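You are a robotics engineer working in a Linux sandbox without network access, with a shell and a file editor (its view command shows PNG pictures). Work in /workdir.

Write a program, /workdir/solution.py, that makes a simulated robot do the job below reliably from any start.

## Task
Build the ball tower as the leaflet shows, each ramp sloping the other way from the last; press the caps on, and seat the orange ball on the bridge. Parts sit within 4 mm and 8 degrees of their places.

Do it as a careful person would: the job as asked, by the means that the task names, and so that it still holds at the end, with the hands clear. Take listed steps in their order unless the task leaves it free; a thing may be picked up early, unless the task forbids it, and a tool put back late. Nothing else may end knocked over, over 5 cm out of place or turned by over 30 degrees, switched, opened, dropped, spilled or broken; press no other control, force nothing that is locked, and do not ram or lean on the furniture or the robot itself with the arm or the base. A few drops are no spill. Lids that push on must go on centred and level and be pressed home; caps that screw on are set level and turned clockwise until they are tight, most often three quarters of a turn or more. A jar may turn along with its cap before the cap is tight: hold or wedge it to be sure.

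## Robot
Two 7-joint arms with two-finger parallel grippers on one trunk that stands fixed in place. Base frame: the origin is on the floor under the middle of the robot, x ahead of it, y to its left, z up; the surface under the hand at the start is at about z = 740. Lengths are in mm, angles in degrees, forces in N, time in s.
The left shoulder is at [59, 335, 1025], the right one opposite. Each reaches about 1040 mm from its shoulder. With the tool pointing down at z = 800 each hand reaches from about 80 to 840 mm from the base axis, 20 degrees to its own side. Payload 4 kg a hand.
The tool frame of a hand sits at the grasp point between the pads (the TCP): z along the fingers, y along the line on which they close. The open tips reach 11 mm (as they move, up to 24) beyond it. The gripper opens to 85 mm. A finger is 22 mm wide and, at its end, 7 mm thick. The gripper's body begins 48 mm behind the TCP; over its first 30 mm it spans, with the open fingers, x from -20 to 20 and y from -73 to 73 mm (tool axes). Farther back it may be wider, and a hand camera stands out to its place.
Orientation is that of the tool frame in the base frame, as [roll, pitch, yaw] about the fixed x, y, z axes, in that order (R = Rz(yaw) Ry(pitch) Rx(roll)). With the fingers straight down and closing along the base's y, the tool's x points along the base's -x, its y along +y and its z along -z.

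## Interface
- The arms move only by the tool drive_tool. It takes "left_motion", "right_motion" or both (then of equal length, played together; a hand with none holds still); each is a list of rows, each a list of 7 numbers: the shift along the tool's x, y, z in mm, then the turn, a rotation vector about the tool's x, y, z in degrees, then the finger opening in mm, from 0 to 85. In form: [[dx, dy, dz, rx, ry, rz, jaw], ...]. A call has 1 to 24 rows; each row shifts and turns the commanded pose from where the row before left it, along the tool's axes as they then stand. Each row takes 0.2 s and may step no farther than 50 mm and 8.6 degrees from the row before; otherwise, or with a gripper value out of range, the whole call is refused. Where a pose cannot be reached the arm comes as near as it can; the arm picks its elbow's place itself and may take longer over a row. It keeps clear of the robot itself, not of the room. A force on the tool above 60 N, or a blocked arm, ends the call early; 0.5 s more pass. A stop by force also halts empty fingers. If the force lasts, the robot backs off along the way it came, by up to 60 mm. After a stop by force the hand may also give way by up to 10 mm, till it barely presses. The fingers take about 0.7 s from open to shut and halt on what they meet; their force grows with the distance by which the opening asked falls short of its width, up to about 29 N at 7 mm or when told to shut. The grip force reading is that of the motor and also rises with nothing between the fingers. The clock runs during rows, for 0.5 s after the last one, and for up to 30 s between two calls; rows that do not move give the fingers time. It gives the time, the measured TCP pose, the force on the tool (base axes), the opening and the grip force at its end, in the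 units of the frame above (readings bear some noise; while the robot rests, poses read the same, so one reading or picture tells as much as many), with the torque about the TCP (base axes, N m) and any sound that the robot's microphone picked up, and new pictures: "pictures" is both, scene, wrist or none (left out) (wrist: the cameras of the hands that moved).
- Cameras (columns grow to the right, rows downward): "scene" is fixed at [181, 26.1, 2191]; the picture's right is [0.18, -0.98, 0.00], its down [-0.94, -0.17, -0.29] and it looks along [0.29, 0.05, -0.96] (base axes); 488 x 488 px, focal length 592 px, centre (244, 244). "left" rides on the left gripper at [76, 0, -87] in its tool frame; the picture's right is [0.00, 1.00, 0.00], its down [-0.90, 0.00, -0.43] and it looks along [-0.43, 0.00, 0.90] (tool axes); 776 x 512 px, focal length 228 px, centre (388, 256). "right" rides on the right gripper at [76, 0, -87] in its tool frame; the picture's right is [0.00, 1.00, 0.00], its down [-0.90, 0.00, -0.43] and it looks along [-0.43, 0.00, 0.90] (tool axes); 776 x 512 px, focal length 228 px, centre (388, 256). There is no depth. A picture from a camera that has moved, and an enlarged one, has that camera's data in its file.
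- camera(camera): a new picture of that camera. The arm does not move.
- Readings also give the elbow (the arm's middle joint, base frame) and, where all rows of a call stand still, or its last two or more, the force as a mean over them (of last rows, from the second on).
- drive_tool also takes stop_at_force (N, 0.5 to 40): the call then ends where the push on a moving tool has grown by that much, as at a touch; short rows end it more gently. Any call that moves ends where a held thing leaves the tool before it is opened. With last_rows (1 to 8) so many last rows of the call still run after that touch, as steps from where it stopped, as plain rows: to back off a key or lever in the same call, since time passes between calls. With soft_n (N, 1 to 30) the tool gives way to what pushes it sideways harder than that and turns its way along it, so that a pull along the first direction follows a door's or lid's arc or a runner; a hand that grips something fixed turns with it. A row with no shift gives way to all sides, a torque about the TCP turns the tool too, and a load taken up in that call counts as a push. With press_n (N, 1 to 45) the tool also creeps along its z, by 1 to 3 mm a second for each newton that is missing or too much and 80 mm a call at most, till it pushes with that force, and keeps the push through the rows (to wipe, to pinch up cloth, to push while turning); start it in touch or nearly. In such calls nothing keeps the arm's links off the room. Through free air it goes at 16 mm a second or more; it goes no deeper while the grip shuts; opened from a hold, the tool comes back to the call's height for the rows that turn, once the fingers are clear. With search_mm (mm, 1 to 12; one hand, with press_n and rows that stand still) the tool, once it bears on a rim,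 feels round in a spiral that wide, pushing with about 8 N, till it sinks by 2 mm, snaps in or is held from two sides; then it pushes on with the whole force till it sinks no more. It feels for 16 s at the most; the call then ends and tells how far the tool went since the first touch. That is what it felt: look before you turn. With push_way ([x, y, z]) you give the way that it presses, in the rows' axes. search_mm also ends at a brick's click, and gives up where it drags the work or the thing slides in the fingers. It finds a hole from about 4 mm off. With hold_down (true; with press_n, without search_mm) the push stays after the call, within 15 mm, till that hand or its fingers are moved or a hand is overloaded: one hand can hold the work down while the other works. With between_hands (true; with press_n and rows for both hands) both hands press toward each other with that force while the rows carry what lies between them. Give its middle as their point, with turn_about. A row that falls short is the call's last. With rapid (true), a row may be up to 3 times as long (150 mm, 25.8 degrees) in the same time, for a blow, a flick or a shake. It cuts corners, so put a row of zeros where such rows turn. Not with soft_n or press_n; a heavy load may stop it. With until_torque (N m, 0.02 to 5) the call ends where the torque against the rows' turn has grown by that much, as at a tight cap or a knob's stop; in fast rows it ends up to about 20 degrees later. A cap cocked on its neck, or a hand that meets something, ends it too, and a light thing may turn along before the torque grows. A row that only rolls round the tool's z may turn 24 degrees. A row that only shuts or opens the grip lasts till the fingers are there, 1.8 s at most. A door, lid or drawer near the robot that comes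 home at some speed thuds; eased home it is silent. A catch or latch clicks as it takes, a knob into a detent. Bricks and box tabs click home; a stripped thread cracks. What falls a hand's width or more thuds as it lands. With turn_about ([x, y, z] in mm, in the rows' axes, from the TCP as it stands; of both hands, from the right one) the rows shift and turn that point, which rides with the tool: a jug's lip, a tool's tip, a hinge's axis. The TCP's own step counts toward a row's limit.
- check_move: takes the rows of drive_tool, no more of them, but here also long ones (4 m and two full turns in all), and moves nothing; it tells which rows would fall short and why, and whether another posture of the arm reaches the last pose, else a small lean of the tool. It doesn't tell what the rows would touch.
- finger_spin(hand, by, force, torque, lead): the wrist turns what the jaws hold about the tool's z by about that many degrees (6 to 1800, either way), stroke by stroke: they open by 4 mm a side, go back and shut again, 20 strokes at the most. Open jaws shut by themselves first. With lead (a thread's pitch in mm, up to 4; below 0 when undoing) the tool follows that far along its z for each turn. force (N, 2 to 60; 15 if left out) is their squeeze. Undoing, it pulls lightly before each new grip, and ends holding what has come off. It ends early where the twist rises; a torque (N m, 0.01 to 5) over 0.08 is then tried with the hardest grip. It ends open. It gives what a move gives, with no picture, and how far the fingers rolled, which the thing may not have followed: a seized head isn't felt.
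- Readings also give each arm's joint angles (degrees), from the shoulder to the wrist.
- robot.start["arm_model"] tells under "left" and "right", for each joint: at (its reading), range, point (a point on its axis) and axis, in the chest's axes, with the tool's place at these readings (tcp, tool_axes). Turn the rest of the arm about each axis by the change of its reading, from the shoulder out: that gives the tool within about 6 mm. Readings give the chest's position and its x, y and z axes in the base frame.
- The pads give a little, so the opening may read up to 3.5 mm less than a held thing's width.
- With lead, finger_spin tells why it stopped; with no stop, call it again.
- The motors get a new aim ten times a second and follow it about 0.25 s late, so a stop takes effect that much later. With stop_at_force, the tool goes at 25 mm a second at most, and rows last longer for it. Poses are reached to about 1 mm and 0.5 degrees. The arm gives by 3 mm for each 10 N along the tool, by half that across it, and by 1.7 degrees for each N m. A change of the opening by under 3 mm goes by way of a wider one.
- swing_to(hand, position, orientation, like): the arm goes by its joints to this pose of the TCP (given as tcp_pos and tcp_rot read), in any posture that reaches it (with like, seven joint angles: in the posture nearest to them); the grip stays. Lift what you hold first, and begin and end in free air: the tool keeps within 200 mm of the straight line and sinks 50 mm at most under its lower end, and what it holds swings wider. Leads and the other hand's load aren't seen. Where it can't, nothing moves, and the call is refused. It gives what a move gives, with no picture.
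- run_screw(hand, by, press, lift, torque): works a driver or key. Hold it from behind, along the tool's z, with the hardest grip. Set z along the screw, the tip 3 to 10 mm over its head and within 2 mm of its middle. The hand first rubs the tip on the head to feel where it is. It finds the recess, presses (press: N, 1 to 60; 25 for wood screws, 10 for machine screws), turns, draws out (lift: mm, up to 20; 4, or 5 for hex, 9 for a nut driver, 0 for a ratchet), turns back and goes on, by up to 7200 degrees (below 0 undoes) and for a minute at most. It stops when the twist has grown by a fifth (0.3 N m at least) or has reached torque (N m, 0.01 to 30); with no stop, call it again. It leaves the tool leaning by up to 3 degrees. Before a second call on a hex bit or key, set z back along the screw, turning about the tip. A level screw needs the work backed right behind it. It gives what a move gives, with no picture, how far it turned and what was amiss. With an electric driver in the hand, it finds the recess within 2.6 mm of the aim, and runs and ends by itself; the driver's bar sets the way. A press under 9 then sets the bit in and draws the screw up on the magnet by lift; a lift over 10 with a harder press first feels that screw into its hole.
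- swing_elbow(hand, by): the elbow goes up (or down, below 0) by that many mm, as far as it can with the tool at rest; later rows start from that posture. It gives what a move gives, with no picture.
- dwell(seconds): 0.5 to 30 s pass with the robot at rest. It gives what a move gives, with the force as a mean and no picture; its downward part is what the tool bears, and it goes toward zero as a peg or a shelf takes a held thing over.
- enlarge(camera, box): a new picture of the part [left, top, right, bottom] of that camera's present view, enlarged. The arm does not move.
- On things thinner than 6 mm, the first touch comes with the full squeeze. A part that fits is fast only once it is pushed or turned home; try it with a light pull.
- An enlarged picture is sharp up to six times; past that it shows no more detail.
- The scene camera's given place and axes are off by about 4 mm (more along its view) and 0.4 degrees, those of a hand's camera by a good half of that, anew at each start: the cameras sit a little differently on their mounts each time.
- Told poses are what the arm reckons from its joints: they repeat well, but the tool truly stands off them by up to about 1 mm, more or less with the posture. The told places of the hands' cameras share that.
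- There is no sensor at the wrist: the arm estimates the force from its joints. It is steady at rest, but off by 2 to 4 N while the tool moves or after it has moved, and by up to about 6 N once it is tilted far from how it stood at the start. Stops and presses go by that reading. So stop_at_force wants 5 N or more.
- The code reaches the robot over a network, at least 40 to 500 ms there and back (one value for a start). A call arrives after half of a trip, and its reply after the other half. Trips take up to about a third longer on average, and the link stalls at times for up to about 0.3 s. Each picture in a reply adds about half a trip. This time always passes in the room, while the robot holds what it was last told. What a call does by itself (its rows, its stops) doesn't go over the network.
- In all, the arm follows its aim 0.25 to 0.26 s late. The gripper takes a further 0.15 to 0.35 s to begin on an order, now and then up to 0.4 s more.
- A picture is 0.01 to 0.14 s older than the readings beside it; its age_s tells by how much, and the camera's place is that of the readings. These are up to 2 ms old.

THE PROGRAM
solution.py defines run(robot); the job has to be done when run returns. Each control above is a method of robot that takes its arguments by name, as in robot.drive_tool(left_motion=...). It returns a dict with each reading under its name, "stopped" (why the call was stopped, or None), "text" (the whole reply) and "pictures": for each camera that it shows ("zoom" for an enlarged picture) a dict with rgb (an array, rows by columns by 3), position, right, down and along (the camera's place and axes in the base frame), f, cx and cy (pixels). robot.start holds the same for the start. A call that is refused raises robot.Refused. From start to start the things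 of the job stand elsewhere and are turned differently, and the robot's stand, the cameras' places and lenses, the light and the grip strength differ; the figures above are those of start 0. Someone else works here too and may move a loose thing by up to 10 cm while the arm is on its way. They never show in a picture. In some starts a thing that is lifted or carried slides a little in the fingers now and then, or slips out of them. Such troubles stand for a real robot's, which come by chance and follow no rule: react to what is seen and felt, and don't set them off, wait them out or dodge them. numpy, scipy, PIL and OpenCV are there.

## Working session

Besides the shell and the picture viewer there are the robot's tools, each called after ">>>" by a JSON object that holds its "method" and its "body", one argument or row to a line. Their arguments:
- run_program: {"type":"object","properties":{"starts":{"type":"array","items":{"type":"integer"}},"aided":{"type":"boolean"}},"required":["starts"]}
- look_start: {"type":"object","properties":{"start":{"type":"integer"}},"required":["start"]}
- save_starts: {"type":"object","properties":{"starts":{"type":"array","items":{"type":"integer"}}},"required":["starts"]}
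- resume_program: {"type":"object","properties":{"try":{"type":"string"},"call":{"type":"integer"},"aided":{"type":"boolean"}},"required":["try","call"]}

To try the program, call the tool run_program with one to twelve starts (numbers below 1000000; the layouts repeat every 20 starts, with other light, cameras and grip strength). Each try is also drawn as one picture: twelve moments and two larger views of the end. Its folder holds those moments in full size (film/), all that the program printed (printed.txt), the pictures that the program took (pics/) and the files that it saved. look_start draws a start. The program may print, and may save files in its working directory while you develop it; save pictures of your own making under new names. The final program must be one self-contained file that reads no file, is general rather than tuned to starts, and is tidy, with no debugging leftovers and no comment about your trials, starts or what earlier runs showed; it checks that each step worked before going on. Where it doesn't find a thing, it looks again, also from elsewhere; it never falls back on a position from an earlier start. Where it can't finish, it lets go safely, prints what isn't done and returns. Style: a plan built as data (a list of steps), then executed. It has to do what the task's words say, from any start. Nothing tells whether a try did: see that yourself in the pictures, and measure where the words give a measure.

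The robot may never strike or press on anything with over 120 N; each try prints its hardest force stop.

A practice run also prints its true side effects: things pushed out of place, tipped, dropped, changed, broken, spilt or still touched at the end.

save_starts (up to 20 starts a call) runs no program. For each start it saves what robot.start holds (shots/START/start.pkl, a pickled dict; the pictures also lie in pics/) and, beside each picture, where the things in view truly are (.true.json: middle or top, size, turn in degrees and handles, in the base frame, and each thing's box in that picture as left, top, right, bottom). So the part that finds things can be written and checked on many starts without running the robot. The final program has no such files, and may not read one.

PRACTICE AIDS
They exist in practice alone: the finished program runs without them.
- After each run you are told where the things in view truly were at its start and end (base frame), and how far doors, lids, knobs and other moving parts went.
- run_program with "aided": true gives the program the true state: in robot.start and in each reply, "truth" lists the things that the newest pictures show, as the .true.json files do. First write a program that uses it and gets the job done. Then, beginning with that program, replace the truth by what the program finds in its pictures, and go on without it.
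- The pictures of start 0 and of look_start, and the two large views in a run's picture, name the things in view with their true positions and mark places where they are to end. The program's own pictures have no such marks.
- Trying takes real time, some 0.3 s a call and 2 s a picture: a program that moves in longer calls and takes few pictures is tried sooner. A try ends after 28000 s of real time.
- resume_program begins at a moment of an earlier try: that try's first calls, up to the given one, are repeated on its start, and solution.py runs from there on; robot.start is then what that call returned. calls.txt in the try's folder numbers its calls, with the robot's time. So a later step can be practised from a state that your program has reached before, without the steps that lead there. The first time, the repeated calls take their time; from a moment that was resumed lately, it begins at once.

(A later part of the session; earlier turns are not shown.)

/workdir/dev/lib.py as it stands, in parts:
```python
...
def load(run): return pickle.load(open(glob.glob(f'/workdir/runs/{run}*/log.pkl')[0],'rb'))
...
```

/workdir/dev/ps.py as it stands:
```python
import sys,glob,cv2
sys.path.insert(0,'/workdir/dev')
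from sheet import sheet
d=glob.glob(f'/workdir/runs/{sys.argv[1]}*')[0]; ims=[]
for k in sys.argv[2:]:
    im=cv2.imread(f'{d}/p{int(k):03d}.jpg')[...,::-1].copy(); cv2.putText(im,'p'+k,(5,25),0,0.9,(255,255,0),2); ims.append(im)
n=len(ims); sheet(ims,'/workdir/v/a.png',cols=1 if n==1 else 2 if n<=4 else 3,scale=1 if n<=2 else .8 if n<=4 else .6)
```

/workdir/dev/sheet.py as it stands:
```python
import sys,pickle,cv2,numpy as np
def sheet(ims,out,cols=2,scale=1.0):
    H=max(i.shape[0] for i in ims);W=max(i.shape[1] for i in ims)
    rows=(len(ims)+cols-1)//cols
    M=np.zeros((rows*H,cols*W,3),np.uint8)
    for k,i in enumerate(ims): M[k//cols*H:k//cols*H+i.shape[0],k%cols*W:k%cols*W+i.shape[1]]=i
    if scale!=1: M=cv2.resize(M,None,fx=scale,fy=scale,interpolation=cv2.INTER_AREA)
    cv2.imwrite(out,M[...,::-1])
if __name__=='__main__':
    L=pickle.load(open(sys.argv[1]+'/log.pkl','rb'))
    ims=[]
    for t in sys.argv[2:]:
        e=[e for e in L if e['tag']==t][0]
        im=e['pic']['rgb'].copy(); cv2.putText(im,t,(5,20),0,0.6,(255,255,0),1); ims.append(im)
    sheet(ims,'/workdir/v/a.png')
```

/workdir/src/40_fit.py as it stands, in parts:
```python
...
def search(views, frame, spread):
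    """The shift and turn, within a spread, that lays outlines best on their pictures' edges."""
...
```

>>> {"method": "run_program", "body": {
  "starts": [140,141,142,147,148,149],
  "aided": true
}}

```text
start 140: the program ran to its end; ended at 844 s after 421 calls; force stops 0; side effects: none; picture: runs/014_start140/film.png
truly, at the start (base frame, mm): tower base middle [557.0, 115.0, 755.0], turned -90.0 degrees; run-out middle [684.0, 91.0, 754.0], turned -98.0 degrees; catch pad middle [418.0, 192.0, 749.0], turned -82.0 degrees; yellow pillar middle [435.0, -31.0, 764.0], turned -87.0 degrees; yellow pillar middle [730.0, -214.0, 764.0], turned 157.0 degrees; tower ramp middle [418.0, 427.0, 759.0], turned 56.0 degrees; blue pillar middle [713.0, -360.0, 760.0], turned 102.0 degrees; red pillar middle [376.0, 11.0, 753.0], turned 123.0 degrees; tower ramp middle [507.0, -184.0, 759.0], turned -88.0 degrees; blue pillar middle [664.0, -141.0, 760.0], turned 32.0 degrees; red pillar middle [825.0, -244.0, 753.0], turned -25.0 degrees; tower ramp middle [550.0, 455.0, 759.0], turned -89.0 degrees; blue pillar middle [755.0, -130.0, 760.0], turned 99.0 degrees; red pillar middle [399.0, -156.0, 753.0], turned 159.0 degrees; tower ramp middle [588.0, -215.0, 759.0], turned -86.0 degrees; blue pillar middle [681.0, -217.0, 760.0], turned -69.0 degrees
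truly, at the end (base frame, mm): tower base middle [558.0, 115.0, 755.0], turned -89.0 degrees; run-out middle [578.0, 154.0, 774.0], turned 59.0 degrees; catch pad middle [532.0, 77.0, 769.0], turned -121.0 degrees; yellow pillar middle [602.0, 231.0, 784.0], turned -101.0 degrees; yellow pillar middle [605.0, 1.0, 784.0], turned 160.0 degrees; tower ramp middle [604.0, 116.0, 861.0], turned 91.0 degrees; blue pillar middle [606.0, 2.0, 963.0], turned 103.0 degrees; red pillar middle [602.0, 231.0, 882.0], turned 123.0 degrees; tower ramp middle [603.0, 116.0, 904.0], turned -89.0 degrees; blue pillar middle [602.0, 231.0, 832.0], turned 33.0 degrees; red pillar middle [602.0, 231.0, 970.0], turned -25.0 degrees; tower ramp middle [603.0, 116.0, 817.0], turned -89.0 degrees; blue pillar middle [602.0, 232.0, 919.0], turned 85.0 degrees; red pillar middle [605.0, 1.0, 839.0], turned 160.0 degrees; tower ramp middle [604.0, 117.0, 948.0], turned 91.0 degrees; blue pillar middle [605.0, 1.0, 875.0], turned -68.0 degrees
done

start 141: the program ran to its end; ended at 737 s after 380 calls; force stops 0; side effects: none; picture: runs/014_start141/film.png
truly, at the start (base frame, mm): tower base middle [557.0, 115.0, 755.0], turned -90.0 degrees; run-out middle [707.0, 141.0, 754.0], turned -33.0 degrees; catch pad middle [733.0, 3.0, 749.0], turned -170.0 degrees; yellow pillar middle [683.0, -403.0, 764.0], turned -63.0 degrees; yellow pillar middle [737.0, -277.0, 764.0], turned 102.0 degrees; tower ramp middle [464.0, 457.0, 759.0], turned -91.0 degrees; blue pillar middle [480.0, -203.0, 760.0], turned 66.0 degrees; red pillar middle [689.0, -142.0, 753.0], turned -117.0 degrees; tower ramp middle [527.0, -239.0, 759.0], turned -91.0 degrees; blue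 pillar middle [384.0, -162.0, 760.0], turned -144.0 degrees; red pillar middle [637.0, -344.0, 753.0], turned -36.0 degrees; tower ramp middle [562.0, 471.0, 759.0], turned -84.0 degrees; blue pillar middle [850.0, -241.0, 760.0], turned -136.0 degrees; red pillar middle [626.0, -193.0, 753.0], turned 31.0 degrees; tower ramp middle [572.0, -200.0, 759.0], turned 90.0 degrees; blue pillar middle [738.0, -88.0, 760.0], turned 57.0 degrees
truly, at the end (base frame, mm): tower base middle [557.0, 115.0, 755.0], turned -90.0 degrees; run-out middle [577.0, 154.0, 774.0], turned 58.0 degrees; catch pad middle [529.0, 77.0, 769.0], turned -122.0 degrees; yellow pillar middle [602.0, 0.0, 784.0], turned -63.0 degrees; yellow pillar middle [602.0, 230.0, 784.0], turned 132.0 degrees; tower ramp middle [602.0, 115.0, 861.0], turned 90.0 degrees; blue pillar middle [603.0, 0.0, 875.0], turned 67.0 degrees; red pillar middle [601.0, 230.0, 882.0], turned -117.0 degrees; tower ramp middle [602.0, 115.0, 904.0], turned -90.0 degrees; blue pillar middle [602.0, 230.0, 832.0], turned -143.0 degrees; red pillar middle [601.0, 229.0, 970.0], turned -33.0 degrees; tower ramp middle [602.0, 115.0, 817.0], turned -90.0 degrees; blue pillar middle [601.0, 229.0, 919.0], turned -122.0 degrees; red pillar middle [603.0, 0.0, 839.0], turned 32.0 degrees; tower ramp middle [602.0, 114.0, 948.0], turned 91.0 degrees; blue pillar middle [603.0, -1.0, 963.0], turned 57.0 degrees
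done

start 142: the program ran to its end; ended at 260 s after 130 calls; force stops 0; side effects: none; picture: runs/014_start142/film.png
truly, at the start (base frame, mm): tower base middle [449.0, 59.0, 755.0], turned -2.0 degrees; run-out middle [646.0, -250.0, 754.0], turned -76.0 degrees; catch pad middle [705.0, -123.0, 749.0], turned -155.0 degrees; yellow pillar middle [516.0, -505.0, 764.0], turned -135.0 degrees; yellow pillar middle [702.0, -363.0, 764.0], turned -53.0 degrees; tower ramp middle [445.0, 312.0, 759.0], turned -114.0 degrees; blue pillar middle [363.0, -63.0, 760.0], turned 127.0 degrees; red pillar middle [665.0, -492.0, 753.0], turned -174.0 degrees; tower ramp middle [512.0, -276.0, 759.0], turned -93.0 degrees; blue pillar middle [633.0, -111.0, 760.0], turned -171.0 degrees; red pillar middle [293.0, -221.0, 753.0], turned 90.0 degrees; tower ramp middle [571.0, 302.0, 759.0], turned -86.0 degrees; blue pillar middle [716.0, -229.0, 760.0], turned -117.0 degrees; red pillar middle [635.0, 46.0, 753.0], turned 63.0 degrees; tower ramp middle [577.0, -180.0, 759.0], turned 87.0 degrees; blue pillar middle [333.0, -292.0, 760.0], turned -34.0 degrees
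truly, at the end (base frame, mm): tower base middle [441.0, 56.0, 755.0], turned -2.0 degrees; run-out middle [405.0, 77.0, 774.0], turned 145.0 degrees; catch pad middle [478.0, 27.0, 769.0], turned -34.0 degrees; yellow pillar middle [674.0, 96.0, 752.0], turned -91.0 degrees; yellow pillar middle [329.0, 106.0, 784.0], turned -56.0 degrees; tower ramp middle [445.0, 312.0, 759.0], turned -114.0 degrees; blue pillar middle [363.0, -63.0, 760.0], turned 127.0 degrees; red pillar middle [665.0, -492.0, 753.0], turned -174.0 degrees; tower ramp middle [512.0, -276.0, 759.0], turned -93.0 degrees; blue pillar middle [633.0, -111.0, 760.0], turned -171.0 degrees; red pillar middle [293.0, -221.0, 753.0], turned 90.0 degrees; tower ramp middle [571.0, 302.0, 759.0], turned -86.0 degrees; blue pillar middle [716.0, -229.0, 760.0], turned -117.0 degrees; red pillar middle [635.0, 46.0, 753.0], turned 63.0 degrees; tower ramp middle [577.0, -180.0, 759.0], turned 87.0 degrees; blue pillar middle [333.0, -292.0, 760.0], turned -34.0 degrees
the yellow pillar does not go onto its seat
no yellow pillar is within reach
   ~~~~~~~~~~~~^^
Refused: 95.1 is not a number from 0 to 85

start 147: the program ran to its end; ended at 935 s after 440 calls; force stops 0; side effects: none; picture: runs/014_start147/film.png
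truly, at the start (base frame, mm): tower base middle [481.0, 10.0, 755.0], turned -43.0 degrees; run-out middle [737.0, 41.0, 754.0], turned 86.0 degrees; catch pad middle [626.0, -316.0, 749.0], turned 50.0 degrees; yellow pillar middle [652.0, -390.0, 764.0], turned -8.0 degrees; yellow pillar middle [763.0, -456.0, 764.0], turned -82.0 degrees; tower ramp middle [396.0, 343.0, 759.0], turned 109.0 degrees; blue pillar middle [819.0, -267.0, 760.0], turned 51.0 degrees; red pillar middle [683.0, -89.0, 753.0], turned 29.0 degrees; tower ramp middle [391.0, -365.0, 759.0], turned 53.0 degrees; blue pillar middle [624.0, -217.0, 760.0], turned 90.0 degrees; red pillar middle [468.0, -180.0, 753.0], turned -119.0 degrees; tower ramp middle [536.0, 348.0, 759.0], turned -98.0 degrees; blue pillar middle [678.0, -37.0, 760.0], turned 74.0 degrees; red pillar middle [765.0, -351.0, 753.0], turned -134.0 degrees; tower ramp middle [522.0, -292.0, 759.0], turned 91.0 degrees; blue pillar middle [607.0, -437.0, 760.0], turned -149.0 degrees
truly, at the end (base frame, mm): tower base middle [481.0, 10.0, 755.0], turned -43.0 degrees; run-out middle [467.0, 51.0, 774.0], turned 105.0 degrees; catch pad middle [490.0, -36.0, 769.0], turned -76.0 degrees; yellow pillar middle [429.0, 122.0, 784.0], turned -6.0 degrees; yellow pillar middle [596.0, -36.0, 784.0], turned -80.0 degrees; tower ramp middle [514.0, 42.0, 948.0], turned 137.0 degrees; tower ramp middle [513.0, 43.0, 904.0], turned -43.0 degrees; blue pillar middle [429.0, 122.0, 832.0], turned 91.0 degrees; red pillar middle [596.0, -36.0, 839.0], turned -118.0 degrees; tower ramp middle [512.0, 43.0, 817.0], turned -43.0 degrees; blue pillar middle [598.0, -37.0, 963.0], turned 62.0 degrees; red pillar middle [597.0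, -36.0, 926.0], turned -147.0 degrees; tower ramp middle [513.0, 43.0, 861.0], turned 137.0 degrees; blue pillar middle [597.0, -36.0, 875.0], turned -146.0 degrees; funnel bridge middle [514.0, 42.0, 990.0], turned -43.0 degrees; orange ball middle [547.0, 11.0, 997.0], turned -126.0 degrees
the ramp is not where it was
the right arm stopped: stopped in row 7 (right hand): the held thing left the tool; the commanded pose is now the measured one
done

start 148: the program ran to its end; ended at 658 s after 374 calls; force stops 0; side effects: none; picture: runs/014_start148/film.png
truly, at the start (base frame, mm): tower base middle [497.0, 48.0, 755.0], turned 179.0 degrees; run-out middle [709.0, 55.0, 754.0], turned -92.0 degrees; catch pad middle [703.0, -58.0, 749.0], turned -21.0 degrees; yellow pillar middle [635.0, -152.0, 764.0], turned -66.0 degrees; yellow pillar middle [599.0, -98.0, 764.0], turned -26.0 degrees; tower ramp middle [391.0, 271.0, 759.0], turned 15.0 degrees; blue pillar middle [477.0, -329.0, 760.0], turned -112.0 degrees; red pillar middle [715.0, -193.0, 753.0], turned -101.0 degrees; tower ramp middle [551.0, -491.0, 759.0], turned -175.0 degrees; blue pillar middle [669.0, -412.0, 760.0], turned -91.0 degrees; red pillar middle [770.0, -528.0, 753.0], turned 85.0 degrees; tower ramp middle [579.0, 365.0, 759.0], turned -88.0 degrees; blue pillar middle [667.0, -221.0, 760.0], turned 18.0 degrees; red pillar middle [386.0, -200.0, 753.0], turned -148.0 degrees; tower ramp middle [568.0, -307.0, 759.0], turned 82.0 degrees; blue pillar middle [688.0, -350.0, 760.0], turned 87.0 degrees
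truly, at the end (base frame, mm): tower base middle [497.0, 48.0, 755.0], turned 179.0 degrees; run-out middle [536.0, 29.0, 778.0], turned -40.0 degrees; catch pad middle [459.0, 76.0, 769.0], turned 147.0 degrees; yellow pillar middle [611.0, 1.0, 784.0], turned -66.0 degrees; yellow pillar middle [381.0, 5.0, 784.0], turned -27.0 degrees; tower ramp middle [497.0, 3.0, 948.0], turned -1.0 degrees; blue pillar middle [382.0, 4.0, 963.0], turned -113.0 degrees; red pillar middle [612.0, 1.0, 882.0], turned -104.0 degrees; tower ramp middle [497.0, 3.0, 817.0], turned 179.0 degrees; blue pillar middle [612.0, 1.0, 919.0], turned -93.0 degrees; red pillar middle [612.0, 1.0, 970.0], turned 144.0 degrees; tower ramp middle [497.0, 3.0, 904.0], turned 179.0 degrees; blue pillar middle [612.0, 1.0, 832.0], turned 17.0 degrees; red pillar middle [382.0, 5.0, 839.0], turned -122.0 degrees; tower ramp middle [497.0, 3.0, 861.0], turned -1.0 degrees; blue pillar middle [382.0, 5.0, 875.0], turned 101.0 degrees
done

start 149: the program ran to its end; ended at 688 s after 374 calls; force stops 0; side effects: none; picture: runs/014_start149/film.png
truly, at the start (base frame, mm): tower base middle [477.0, 16.0, 755.0], turned -6.0 degrees; run-out middle [712.0, 136.0, 754.0], turned 111.0 degrees; catch pad middle [685.0, -8.0, 749.0], turned 70.0 degrees; yellow pillar middle [817.0, -324.0, 764.0], turned -126.0 degrees; yellow pillar middle [419.0, -144.0, 764.0], turned -152.0 degrees; tower ramp middle [516.0, 188.0, 759.0], turned 0.0 degrees; blue pillar middle [683.0, -238.0, 760.0], turned 8.0 degrees; red pillar middle [681.0, -432.0, 753.0], turned 48.0 degrees; tower ramp middle [511.0, -259.0, 759.0], turned -90.0 degrees; blue pillar middle [420.0,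 -238.0, 760.0], turned 112.0 degrees; red pillar middle [643.0, -190.0, 753.0], turned -9.0 degrees; tower ramp middle [515.0, 404.0, 759.0], turned -93.0 degrees; blue pillar middle [730.0, -288.0, 760.0], turned -89.0 degrees; red pillar middle [787.0, -229.0, 753.0], turned -119.0 degrees; tower ramp middle [564.0, -227.0, 759.0], turned 93.0 degrees; blue pillar middle [677.0, -116.0, 760.0], turned -174.0 degrees
truly, at the end (base frame, mm): tower base middle [477.0, 16.0, 755.0], turned -6.0 degrees; run-out middle [441.0, 39.0, 774.0], turned 142.0 degrees; catch pad middle [512.0, -15.0, 769.0], turned -38.0 degrees; yellow pillar middle [596.0, 49.0, 784.0], turned -113.0 degrees; yellow pillar middle [367.0, 72.0, 784.0], turned -143.0 degrees; tower ramp middle [481.0, 60.0, 817.0], turned -5.0 degrees; blue pillar middle [366.0, 71.0, 832.0], turned 19.0 degrees; red pillar middle [595.0, 49.0, 839.0], turned 51.0 degrees; tower ramp middle [480.0, 60.0, 904.0], turned -6.0 degrees; blue pillar middle [594.0, 50.0, 875.0], turned 121.0 degrees; red pillar middle [365.0, 72.0, 882.0], turned -16.0 degrees; tower ramp middle [480.0, 60.0, 861.0], turned 174.0 degrees; blue pillar middle [595.0, 49.0, 963.0], turned -78.0 degrees; tower ramp middle [481.0, 60.0, 948.0], turned 175.0 degrees; red pillar middle [595.0, 49.0, 926.0], turned -48.0 degrees; funnel bridge middle [481.0, 60.0, 990.0], turned -5.0 degrees
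done
```

```bash
cd /workdir; grep -v -e ' find ' -e view runs/014_start142/trace.txt | cut -c1-190 | head -48; echo; grep -v -e ' find ' runs/014_start148/trace.txt | cut -c1-190 | sed -n 1,24p;  grep -h -A12 press runs/014_start141/trace.txt | cut -c1-200 | head -50
```

```text
  49 c26 calib right 4 [-0.8  0.1  1.5  0.2 -0.1 -0.1] [449.5  59.1 741.2] -2.172518561815588 0.15463595203055638 
  72 c36 calib left 4 [ 0.3 -1.8 -0.1 -0.1 -0.2  0.1] [449.2  59.1 741.2] -2.374733200212337 0.1476343329829975 
  98 c36 stock 21 1 
 116 c36 STEP 2 catch pad right [ 705.3 -123.2] cost 2.4 [24.5  0.  -0. ] [145.6  -0.    0. ] 72.0 72.0 
 136 c39 pick catch pad [-0.5  0.4  0.1] match 0.97 [p1]
 143 c43 width 56.0 
 151 c46 held [ 0.3  0.4 -0.3 -0.1 -0.1 -0.1] 0.97 seat [ 0.   0.6  0.1 -0.   0.   0.2] 0.93 [p2]
 156 c49 down False before [-0.3 -0.  -0.1  0.1 -0.1 -0.1] after [ 0.  -0.   0.1  0.1 -0.1 -0.1] [-0.2  1.   3.7] 
 161 c53 placed [ 0.7 -0.  -0.5  0.1 -0.2 -0. ] 0.97 [p3]
 161 c53 STEP 2 run-out right [ 646.8 -249.9] cost 2.1 [-75.5   0.   -0. ] [145.6  -0.    0. ] 45.0 45.0 
 169 c56 pick run-out [ 0.  -0.2  0.4] match 0.95 [p4]
 176 c60 width 28.8 
 189 c64 held [-0.4 -0.2  2.8  0.1 -0.1  0.1] 0.90 seat [-0.2 -0.1 -0.1 -0.   0.   0.2] 0.95 [p5]
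 195 c67 down False before [ 0.3  0.4 -0.9  0.1 -0.2 -0. ] after [-0.1  0.1  0.  -0.  -0.2 -0. ] [1.  1.1 1.7] 
 201 c71 placed [-0.7 -0.  -0.4  0.   0.4 -0.2] 0.91 [p6]
 203 c71 STEP 3 yellow pillar right [ 702.8 -363.1] cost 0.2 [15. -0. -0.] [12.6  0.   0. ] 39.0 39.0 
 210 c73 pick yellow pillar [-0.9  0.4 -0.2] match 0.98 [p7]
 216 c77 width 22.7 
 224 c80 held [-0.5 -0.2 -0.1 -0.  -0.3 -0.3] 0.91 seat [ 0.3 -0.1 -0.1  0.   0.   0.1] 0.98 [p8]
 229 c83 down False before [ 0.1  0.1 -0.9  0.1 -0.2 -0.1] after [-0.3  0.3  0.9  0.2 -0.4 -0.1] [-2.1  2.3  1.2] 
 234 c87 placed [ 0.2 -0.5 -1.2  0.1 -0.2  0. ] 0.95 [p9]
 236 c87 STEP 3 yellow pillar right [ 516.  -505.7] cost 0.7 [ 0.  0. -0.] [12.6  0.   0. ] 39.0 39.0 
 242 c89 pick yellow pillar [0.3 0.4 0.5] match 0.96 [p10]
 248 c93 width 22.7 
 258 c96 held [-1.6  0.2  0.5  0.   0.5 -0.1] 0.91 seat [ 0.5  0.6  0.1 -0.  -0.   0.2] 0.93 [p11]
 263 c99   ! drive_tool stopped in row 6 (right hand): the force on the tool changed by as much as was asked; the commanded pose now lies on the row's line, as far along as the tool got None
 263 c99 down True before [ 1.6 -1.1 -7.7  0.3  0.3 -0.2] after [  1.3  -0.7 -22.6   0.1   0.2  -0.2] [0.4 0.3 2.6] 
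 268 c102 held [ 7.5 -0.2 11.7  0.1 -2.6 -0.1] 0.47 seat [-4.8 -2.3 -0.  -0.  -0.  -0.1] 0.70 [p12]
 275 c105   ! drive_tool stopped in row 7 (right hand): the force on the tool changed by as much as was asked; the commanded pose now lies on the row's line, as far along as the tool got Non
 275 c105 down True before [ 1.2 -1.1 -9.2  0.4 -0.1  0.1] after [  8.5  -0.5 -20.9   0.7   1.5  -0.1] [1.1 0.8 0.6] 
 280 c108 held [-8.1  0.2  8.7 -0.   0.4 -0.1] 0.86 seat [-5.3 -2.1 -0.   0.  -0.  -0.1] 0.64 [p13]
 285 c111   ! drive_tool stopped in row 6 (right hand): the force on the tool changed by as much as was asked; the commanded pose now lies on the row's line, as far along as the tool got Non
 285 c111 down True before [-0.3  0.2 -0.   0.1 -0.1  0.2] after [  0.3   0.2 -11.5   0.1  -0.3   0.2] [-0.8  0.1 -0.1] 
 287 c112 TROUBLE the yellow pillar does not go onto its seat 
 314 c129 dump 
 331 c129   fallen yellow pillar [676.2  97.7 740.1] 0 90 like 0.73 match 0.68 
 337 c129   fallen yellow pillar [673.   95.1 752.8] 180 88 like 0.72 match 0.64 
 337 c129 stock 18 4 
 337 c129 TROUBLE no yellow pillar is within reach 
 337 c130 Traceback (most recent call last):
  File "solution.py", line 1541, in persist
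    return action(*arguments)
  File "solution.py", line 1527, in carry_out
    raise Trouble(f"no {step.kind.name} is within reach")
<run_path>.Trouble: no yellow pillar is within reach

During handling of the above exception, another exception occurred:


  49 c26 calib right 4 [ 1.5  3.   5.3  0.1  0.1 -0.2] [496.   47.1 739.5] 179.04039531486814 0.19047701943447742 
  70 c36 calib left 4 [-1.9 -0.1 -1.9  0.  -0.2  0.1] [496.7  47.7 739.6] 179.0517696489676 0.1861279851089106 
  95 c36   fallen ramp [578.8 365.  758.5] -89 1 like 0.88 match 0.70 
 109 c36   fallen ramp [567.8 310.9 765.1] 87 88 like 0.72 match 0.57 
 109 c36 stock 21 1 
 128 c36 STEP 2 catch pad right [700.8 -57.4] cost 3.6 [-21.4 -15.    0. ] [147.1 -15.    0. ] 65.0 72.0 
 154 c39 pick catch pad [ 1.9 -1.5 -0.8] match 0.92 [p1]
 160 c43 width 56.1 
 172 c47 held [ 0.4 -0.2  0.3  0.  -0.  -0.1] 0.92 seat [-0.1  1.   0.1 -0.  -0.  -0. ] 0.86 [p2]
 177 c50 down False before [ 0.1 -0.3 -0.2 -0.2  0.1 -0.1] after [-0.4 -0.3  0.  -0.1  0.2  0. ] [1.8 1.4 1.8] 
 182 c54 placed [ 0.4  0.6 -0.3  0.1 -0.1  0. ] 0.93 [p3]
 182 c54 STEP 2 run-out left [708.   55.5] cost 2.7 [-91.6   0.    0. ] [-32.9   0.   -0. ] 45.0 45.0 
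 191 c57 pick run-out [ 0.7 -0.1 -0.4] match 0.96 [p4]
 198 c61 width 28.7 
 205 c64 held [ 0.3 -1.   0.6  0.1 -0.1 -0.1] 0.85 seat [-0.3 -0.1 -0.  -0.   0.   0. ] 0.95 [p5]
 210 c67 down False before [ 1.2 -0.3 -0.2 -0.1  0.1 -0.2] after [ 0.6  0.2  0.6 -0.1 -0.1 -0.2] [1.1 0.  3.5] 
 215 c71 placed [ 0.4 -0.4 -0.4 -0.5  0.2  0.1] 0.89 [p6]
 220 c71 STEP 3 yellow pillar right [ 633.5 -151.2] cost 0.1 [15. -0.  0.] [14.1  0.   0. ] 39.0 39.0 
 231 c74 pick yellow pillar [ 0.8 -1.2 -0.5] match 0.85 [p7]
 236 c78 width 22.8 
 244 c81 held [-0.2  0.1  0.7  0.1 -0.3  0. ] 0.91 seat [-0.8 -0.6  0.3  0.   0.   0.1] 0.94 [p8]
 249 c84 down False before [-0.5  0.2  0.3 -0.3  0.   0.1] after [-0.2  0.1  1.3 -0.2  0.   0.2] [0.2 1.1 0.9] 
 255 c88 placed [-0.1 -0.1 -0.7  0.1 -0.1  0. ] 0.95 [p9]
 257 c88 STEP 3 yellow pillar right [596.3 -97.9] cost 0.0 [30. -0.  0.] [29.1  0.   0. ] 39.0 39.0 
 897 c335 press 10 [ 0.2 -1.1  6.2  0.4 -0.1 -0.3] [2.2 1.2 8. ] time: 651.1
left_tcp_pos: [601.4, 228.9, 1011.9]
left_tcp_rot: [-179.6, 0.1, -88.7]
left_contact_force: [2.2, 1.2, 8.0]
left_mean force: [1.71, 0.54, 6.32]
left_torque: [-0.21, 0.48, -0.09]
left_grip_width: 20.5
left_finger_force: 19.8
left_joint angles: [0.7, 36.1, -19.5, 64.1, 11.7, 81.3, 70.3]
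left_elbow: [306.1, 333.2, 1366.0]
right_tcp_pos: [368.7, -480.0, 1110.0]
right_tcp_rot: [179.9, 0.0, 0.1]
right_contact_force: [0.6, 0.8, -0.8]
--
 910 c336 press 20 [ 0.2 -1.3  8.2  0.7 -0.  -0.3] [ 0.4  0.3 19.8] time: 653.0
left_tcp_pos: [601.6, 228.9, 1009.9]
left_tcp_rot: [-179.3, 0.0, -88.7]
left_contact_force: [0.4, 0.3, 19.8]
left_mean force: [0.79, 0.64, 16.78]
left_torque: [-0.21, 0.42, -0.01]
left_grip_width: 20.5
left_finger_force: 19.8
left_joint angles: [0.6, 35.9, -19.5, 64.7, 11.7, 80.4, 70.3]
left_elbow: [305.0, 333.2, 1367.0]
right_tcp_pos: [368.4, -480.1, 1110.0]
right_tcp_rot: [179.9, 0.0, 0.1]
right_contact_force: [0.7, 0.6, -0.6]
--
 923 c337 press 30 [ 0.4 -1.7  8.5  1.1 -0.  -0.3] [-0.6  1.1 29.2] time: 655.0
left_tcp_pos: [602.0, 228.7, 1009.6]
left_tcp_rot: [-178.9, 0.0, -88.7]
left_contact_force: [-0.6, 1.1, 29.2]
left_mean force: [-0.63, 1.06, 27.68]
left_torque: [-0.22, 0.4, -0.02]
left_grip_width: 20.5
left_finger_force: 20.0
left_joint angles: [0.5, 35.8, -19.5, 65.1, 11.7, 79.8, 70.3]
left_elbow: [304.0, 332.9, 1366.9]
right_tcp_pos: [368.2, -480.1, 1110.1]
right_tcp_rot: [179.9, -0.1, 0.1]
right_contact_force: [0.4, 1.0, -0.3]
--
1002 c355 press 10 [ 0.7  0.6  1.3 -0.2  0.7  0. ] [-1.6  0.5  9.4] time: 690.2
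left_tcp_pos: [370.0, 480.5, 1109.5]
left_tcp_rot: [-179.9, 0.2, -0.2]
left_contact_force: [1.0, 0.4, -1.7]
left_mean force: [1.04, 0.37, -1.58]
left_torque: [-0.22, 0.29, 0.03]
left_grip_width: 36.8
left_finger_force: 0.1
```

```bash
cd /workdir; for k in 140 141 147 148 149; do echo == $k; sed -n '/STEP 12/,$p' runs/014_start$k/trace.txt | grep -E '^ *[0-9]+ c' | grep -E 'press|down|placed|held|!' | tail -18 | head -15| cut -c1-130; done | head -64; grep -hv -E '^ *[0-9]+ c|^left_|^right_|^chest' runs/014_start141/trace.txt | sort | uniq -c | head; python3 dev/ps.py 014_start142 11 12 13
```

```text
== 140
1014 c370 down False before [ 0.2  0.3 -0.3 -0.  -0.2  0.2] after [ 0.3 -0.2  0.9 -0.  -0.2  0.2] [-0.7 -1.6  3.6] 
1027 c371 press 10 [ 0.1 -0.4  1.2  0.3 -0.1  0.2] [-0.5 -1.9  9.8] time: 749.5
1043 c372   ! drive_tool None None 
1043 c372 press 20 [-0.  -0.6  2.   0.7 -0.1  0.2] [-1.4  1.7 19.2] time: 751.6
1057 c373 press 30 [ 0.6 -1.4  5.2  1.   0.   0.2] [-2.3  0.5 28.8] time: 753.6
1075 c377 placed [ 1.2 -0.3  0.  -0.1 -0.  -0. ] 1.00 [p61]
1104 c387 held [-1.6  0.3 -1.9 -0.  -0.2 -0. ] 0.56 seat [ 4.8 -2.9 -0.1 -0.   0.   0.8] 0.93 [p63]
1118 c390 down False before [-0.2 -0.  -0.1 -0.1 -0.2 -0.1] after [ 3.3  0.2 -9.  -0.2  0.6 -0.1] [-0.5  0.3 14.2] 
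1130 c393 held [ 2.5  0.1  1.2 -0.1  0.4  0. ] 0.30 seat [ 4.7 -2.8 -0.2 -0.   0.   0.8] 0.93 [p64]
1145 c396 down False before [-0.  -0.2 -0.2 -0.1 -0.  -0. ] after [ 0.1 -0.3 -1.2 -0.1  0.3 -0.1] [-1.3 -0.6  4.4] 
1166 c397 press 10 [ 0.3  0.  -0.6 -0.1  0.5 -0.1] [-0.4  0.9  9.8] time: 797.0
1187 c398   ! drive_tool None None 
1187 c398 press 20 [ 1.2  1.5  0.6 -0.3  1.3 -0. ] [-2.9 -1.3 20.2] time: 799.0
1205 c399 press 30 [ 0.9  2.3  4.3 -0.5  1.8 -0. ] [-2.3 -3.3 29. ] time: 801.0
1223 c403 placed [-0.3  0.1 -0.2 -0.2  0.1  0. ] 0.96 [p65]
== 141
 871 c331 held [-0.4 -0.3  1.3  0.  -0.1  0. ] 1.00 seat [-0.7 -1.9 -0.3 -0.   0.   0.9] 0.89 [p53]
 883 c334 down False before [ 0.3 -0.1 -1.  -0.1 -0.1 -0.2] after [ 0.2 -0.2  1.1  0.  -0.1 -0.2] [ 1.9  0.4 -1.1] 
 897 c335 press 10 [ 0.2 -1.1  6.2  0.4 -0.1 -0.3] [2.2 1.2 8. ] time: 651.1
 910 c336   ! drive_tool None None 
 910 c336 press 20 [ 0.2 -1.3  8.2  0.7 -0.  -0.3] [ 0.4  0.3 19.8] time: 653.0
 923 c337 press 30 [ 0.4 -1.7  8.5  1.1 -0.  -0.3] [-0.6  1.1 29.2] time: 655.0
 937 c338   ! drive_tool None None 
 942 c341 placed [ 2.1  0.1 -0.  -0.1  0.2 -0. ] 0.89 [p54]
 975 c351 held [ 0.9 -0.2 -0.1 -0.   0.   0. ] 1.00 seat [ 1.3 -2.9 -0.2 -0.   0.   0.4] 0.92 [p56]
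 989 c354 down False before [-0.5 -0.2 -0.1 -0.   0.   0.1] after [ 0.1  0.4  0.1 -0.   0.2  0. ] [-1.5  0.6  2.8] 
1002 c355 press 10 [ 0.7  0.6  1.3 -0.2  0.7  0. ] [-1.6  0.5  9.4] time: 690.2
1015 c356   ! drive_tool None None 
1015 c356 press 20 [ 0.4  1.2  5.  -0.4  1.2  0. ] [-2.5 -0.8 18.6] time: 692.1
1028 c357 press 30 [ 1.2  2.3  6.  -0.7  1.8 -0.1] [-2.2 -0.5 29.9] time: 694.1
1052 c361 placed [-0.6  0.3  0.  -0.2  0.2  0. ] 1.00 [p57]
== 147
1116 c384 placed [-0.3  0.4  0.  -0.1  0.   0.2] 0.86 [p68]
1144 c393 held [-0.4  0.5  0.9 -0.1 -0.1  0. ] 1.00 seat [-1.5  1.2 -0.2 -0.  -0.   0. ] 0.96 [p70]
1160 c396 down False before [ 0.  -0.  -0.1  0.1 -0.1 -0.1] after [ 0.1 -0.7  0.9  0.1  0.  -0.2] [-3.2  0.6  3.4] 
1174 c397 press 10 [ 0.4 -0.9  1.4  0.1  0.1 -0.2] [-3.4  0.7  9.8] time: 848.7
1190 c398   ! drive_tool None None 
1190 c398 press 20 [ 0.8 -1.   2.7  0.1  0.3 -0.2] [-3.5 -0.1 19.8] time: 850.8
1203 c399 press 30 [ 1.3 -1.2  5.3  0.1  0.6 -0.2] [-5.3  0.9 29.1] time: 852.8
1222 c403 placed [ 1.5  0.6 -0.1  0.  -0.  -0. ] 1.00 [p71]
1251 c413 held [ 1.4  0.6  0.3 -0.1  0.5  0.1] 1.00 seat [ 0.2  0.5 -0.3  0.  -0.  -0.2] 0.94 [p73]
1264 c416 down False before [-0.1  0.3  0.5  0.2 -0.1  0. ] after [ 0.1  0.2 -0.   0.2 -0.   0. ] [1.5 0.4 3.8] 
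1278 c417 press 10 [0.4 0.  0.4 0.2 0.4 0. ] [ 0.7  0.2 10. ] time: 889.7
1293 c418   ! drive_tool None None 
1293 c418 press 20 [ 1.3 -0.1  1.8 -0.   1.1  0.1] [-1.6  0.9 19.1] time: 891.8
1304 c419 press 30 [ 1.3 -0.5  5.   0.1  1.7  0.1] [-2.9  1.5 28.7] time: 893.9
1322 c423 placed [ 1.5 -0.2 -0.  -0.   0.  -0. ] 1.00 [p74]
== 148
 842 c327 held [ 0.8  0.2 -0.5 -0.1  0.1 -0. ] 1.00 seat [-0.8  0.4 -0.3 -0.  -0.   0.1] 0.85 [p53]
 855 c330 down False before [-0.4  0.4 -0.3  0.1  0.   0.1] after [ 0.5  0.1 -1.4 -0.   0.2  0.1] [ 0.5 -0.1  5.7] 
 869 c331 press 10 [ 0.4  0.1 -1.2 -0.1  0.4  0.1] [1.5 0.1 9.3] time: 583.5
 882 c332   ! drive_tool None None 
 882 c332 press 20 [ 0.3  0.4  3.2 -0.3  0.8  0.1] [-0.7  0.5 19.1] time: 585.3
 894 c333 press 30 [-0.   0.9  5.3 -0.7  1.1 -0. ] [-1.4  1.2 28. ] time: 587.1
 907 c337 placed [ 0.3 -1.5  0.  -0.2 -0.  -0. ] 1.00 [p54]
 932 c346 held [-0.7 -0.   2.2  0.  -0.2 -0. ] 0.90 seat [ 0.1 -0.6 -0.2  0.  -0.  -0.1] 0.96 [p56]
 944 c349 down False before [ 0.4 -0.4 -0.8 -0.1 -0.3 -0.2] after [ 0.3 -0.4  0.9 -0.1 -0.3 -0.2] [0.9 0.5 0.9] 
 958 c350   ! drive_tool None None 
 958 c350 press 10 [ 0.3  0.5  2.5 -0.3 -0.2 -0.1] [-1.2  0.   9.7] time: 615.9
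 971 c351 press 20 [ 0.7  0.9  5.8 -0.5  0.  -0.1] [-0.8  0.5 19.9] time: 617.7
 983 c352 press 30 [ 1.1  1.6  6.3 -0.6  0.3 -0.1] [-3.   1.5 29.5] time: 619.5
 994 c353   ! drive_tool None None 
 999 c356 placed [ 0.9 -0.4 -0.  -0.1 -0.  -0. ] 1.00 [p57]
      2 heard: snap 
      2 left joints allow a turn about the tool's z of: [120.0, -280.0]
      1 left joints allow a turn about the tool's z of: [130.0, -280.0]
      1 right joints allow a turn about the tool's z of: [220.0, -180.0]
      2 right joints allow a turn about the tool's z of: [220.0, -190.0]
```

View /workdir/v/a.png

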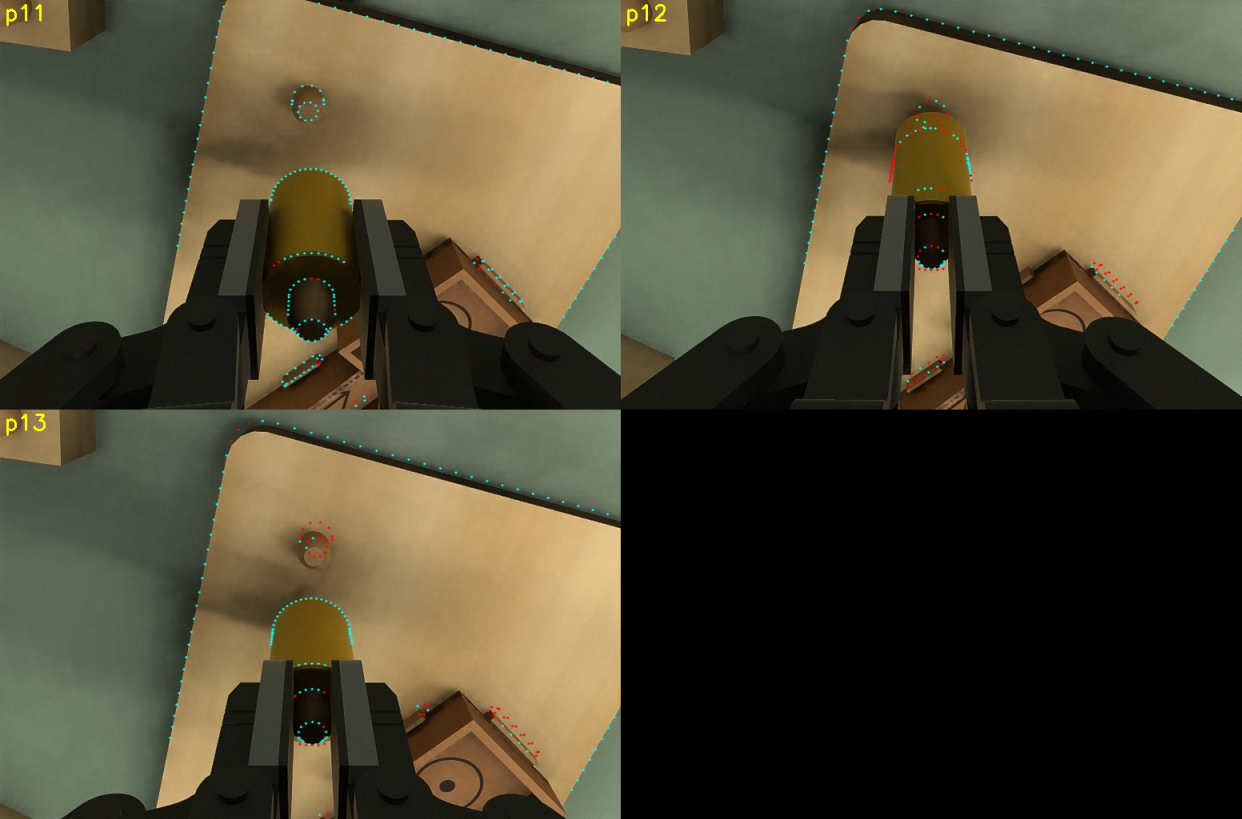

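```bash
cd /workdir; cat > dev/tr.py <<'E'
import pickle,sys,glob
d=glob.glob(f'/workdir/runs/{sys.argv[1]}*')[0]
last=None
for c,T in pickle.load(open(d+'/truth.pkl','rb')):
    v=[(t['centre'],t['yaw'],t['tilt']) for t in T if t['name']==sys.argv[2]]
    if v and v!=last: print(c,v); last=v
E
python3 dev/tr.py 014_start148 run-out; python3 dev/tr.py 014_start140 'tower base'; grep -E '^ *[0-9]+ c' runs/014_start148/trace.txt | grep -v find | sed -n 24,42p | cut -c1-170; grep -h ' held \[' runs/014*/trace.txt | python3 -c "
import sys,re,numpy as np
for l in sys.stdin:
    v=np.array(re.search(r'held \[(.*?)\]',l).group(1).split(),float); m=float(re.search(r'\] (\d\.\d\d) seat',l).group(1))
    if abs(v).max()>2.2 or m<.8: print(l.strip()[:120])
"; grep -h -B3 -A8 TROUBLE runs/014_start147/trace.txt | grep -v -e view -e find| cut -c1-170
```

```text
1 [([709.0, 55.0, 754.0], -92.0, 0)]
60 [([710.0, 55.0, 754.0], -92.0, 0)]
62 [([710.0, 56.0, 804.0], -92.0, 0)]
63 [([558.0, 59.0, 802.0], -33.0, 0)]
65 [([536.0, 26.0, 803.0], -33.0, 0)]
66 [([537.0, 26.0, 789.0], -33.0, 0)]
67 [([535.0, 26.0, 774.0], -33.0, 0)]
82 [([536.0, 29.0, 778.0], -40.0, 7)]
1 [([557.0, 115.0, 755.0], -90.0, 0)]
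132 [([558.0, 115.0, 755.0], -90.0, 0)]
137 [([558.0, 115.0, 755.0], -89.0, 0)]
 257 c88 STEP 3 yellow pillar right [596.3 -97.9] cost 0.0 [30. -0.  0.] [29.1  0.   0. ] 39.0 39.0 
 262 c90 pick yellow pillar [ 1.6 -1.1 -0.4] match 0.88 [p10]
 268 c94 width 22.4 
 275 c97 held [-0.9  0.   1.5  0.1 -0.3  0. ] 0.89 seat [-0.6 -0.8  0.1  0.   0.   0. ] 0.98 [p11]
 280 c100 down False before [-0.3  0.3  0.1  0.   0.1  0.1] after [-0.5  0.3  1.5  0.   0.1  0.1] [0.7 1.5 0.4] 
 286 c104 placed [-0.2  0.3 -1.4  0.3 -0.   0. ] 0.94 [p12]
 287 c104 STEP 4 ramp right [ 549.1 -490.1] cost 0.2 [ 5.2  0.  -0. ] [-0.9  0.   0. ] 45.0 45.0 
 292 c106 pick ramp [ 0.4 -1.2 -0.1] match 0.96 [p13]
 299 c110 width 29.0 
 306 c113 held [ 0.3 -0.4  0.5  0.   0.6  0. ] 0.87 seat [ 0.8  0.3 -0.1 -0.   0.  -0.3] 0.88 [p14]
 311 c116 down False before [ 0.5 -0.4 -0.  -0.2  0.1  0.1] after [ 0.7 -0.   0.6 -0.1  0.4  0. ] [-1.1  0.6  1.6] 
 316 c120 placed [-0.6  0.5 -0.6  0.8 -0.3  0.2] 0.94 [p15]
 323 c120 STEP 5 blue pillar right [ 664.7 -220.5] cost 0.3 [15. -0. -0.] [14.1  0.   0. ] 39.0 39.0 
 329 c122 pick blue pillar [ 1.3 -1.2 -0.7] match 0.95 [p16]
 336 c126 width 22.8 
 342 c129 held [-0.9 -0.   0.9 -0.  -0.5  0. ] 0.87 seat [-0.4 -0.4  0.1 -0.   0.  -0.1] 0.96 [p17]
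 349 c132 down False before [-0.1 -0.2  0.6 -0.  -0.2 -0.1] after [ 0.3 -0.3  1.3 -0.  -0.2 -0.1] [ 0.1  0.8 -1. ] 
 355 c136 placed [ 0.  -0.  -1.5  0.3 -0.4  0. ] 0.96 [p18]
 360 c136 STEP 5 red pillar left [ 383.1 -199.5] cost 0.6 [-30.  -0.  -0.] [-0.9  0.   0. ] 39.0 39.0 
377 c128 held [-1.9  0.5  2.6  0.   0.5  0.1] 0.88 seat [ 1.5  0.2 -0.  -0.   0.   0.1] 0.88 [p17]
1104 c387 held [-1.6  0.3 -1.9 -0.  -0.2 -0. ] 0.56 seat [ 4.8 -2.9 -0.1 -0.   0.   0.8] 0.93 [p63]
1130 c393 held [ 2.5  0.1  1.2 -0.1  0.4  0. ] 0.30 seat [ 4.7 -2.8 -0.2 -0.   0.   0.8] 0.93 [p64]
340 c129 held [ 0.1 -0.5 -0.2  0.  -1.5 -0. ] 0.77 seat [ 1.1 -0.2  0.1  0.   0.  -0. ] 0.90 [p17]
189 c64 held [-0.4 -0.2  2.8  0.1 -0.1  0.1] 0.90 seat [-0.2 -0.1 -0.1 -0.   0.   0.2] 0.95 [p5]
268 c102 held [ 7.5 -0.2 11.7  0.1 -2.6 -0.1] 0.47 seat [-4.8 -2.3 -0.  -0.  -0.  -0.1] 0.70 [p12]
280 c108 held [-8.1  0.2  8.7 -0.   0.4 -0.1] 0.86 seat [-5.3 -2.1 -0.   0.  -0.  -0.1] 0.64 [p13]
477 c164 held [ 0.3 -0.5 -0.2 -0.1  0.4  0.1] 0.79 seat [-1.   0.1  0.2  0.   0.   0.1] 0.96 [p23]
381 c146 held [-1.6  0.1  3.3  0.  -1.2 -0. ] 0.81 seat [ 0.7  0.1  0.1  0.   0.  -0. ] 0.89 [p20]
426 c179 held [-0.7 -0.7  1.  -0.1 -0.5 -0. ] 0.79 seat [-0.2  0.5  0.1 -0.   0.  -0. ] 0.96 [p26]
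 492 c171 placed [ 0.4  0.6 -1.  -0.3 -0.2  0. ] 0.96 [p24]
 493 c171 STEP 6 ramp right [ 521.8 -291.8] cost 1.6 [-88.8   0.   -0. ] [-43.1   0.   -0. ] 45.0 45.0 
 502 c174 pick ramp [-1.6 -7.2  0.1] match 0.54 [p25]
 502 c174 TROUBLE the ramp is not where it was 
 532 c191 dump 
--
 691 c243 pick ramp [ 0.8  1.7 -0.2] match 0.91 [p41]
 699 c247 width 29.3 
 704 c249   ! drive_tool stopped in row 7 (right hand): the held thing left the tool; the commanded pose is now the measured one None 
 704 c249 TROUBLE the right arm stopped: stopped in row 7 (right hand): the held thing left the tool; the commanded pose is now the measured one 
 738 c266 dump 
```

```bash
cd /workdir; python3 dev/ps.py 014_start140 57 58 60 61 62 63 64 65 66 67 68 24; grep -E '^ *[0-9]+ c' runs/014_start140/trace.txt | tail -7 | cut -c1-150;  grep -E 'p5[78]|p24' runs/014_start140/trace.txt | cut -c1-150
```

```text
1223 c403 placed [-0.3  0.1 -0.2 -0.2  0.1  0. ] 0.96 [p65]
1224 c403 STEP 14 ball left [745.2 240.9] cost 1.2 [-30. -15.  -0.] [-29.9 -15.    0. ] 35.0 35.0 
1236 c406 pick ball [ 0.4 -0.4  0. ] match 1.00 [p66]
1243 c410 width 18.7 
1251 c413 held [ 0.2 -0.6  0.4  0.1  0.1  0.1] 1.00 seat [ 2.7  0.9 -0.7 -0.  -0.   0.9] 0.92 [p67]
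1259 c416 down False before [-0.8 -1.1 -0.8 -0.1 -0.1  0.3] after [-0.4 -0.6 -0.7 -0.1  0.   0.3] [-0.4 -1.5  5.3] 
1271 c420 placed [-0.3  0.6 -2.5 -0.  -0.   0. ] 1.00 [p68]
 467 c168 held [-0.2  0.   1.2  0.1 -0.3 -0. ] 0.94 seat [0.1 0.9 0.1 0.  0.  0.6] 0.94 [p24]
 946 c351 held [ 0.4  0.2  0.4  0.1  0.1 -0.1] 0.88 seat [-1.8  1.5 -0.5 -0.   0.   1.2] 0.92 [p57]
 971 c358 placed [-0.1  0.2 -0.2  0.1 -0.1  0. ] 0.89 [p58]
```

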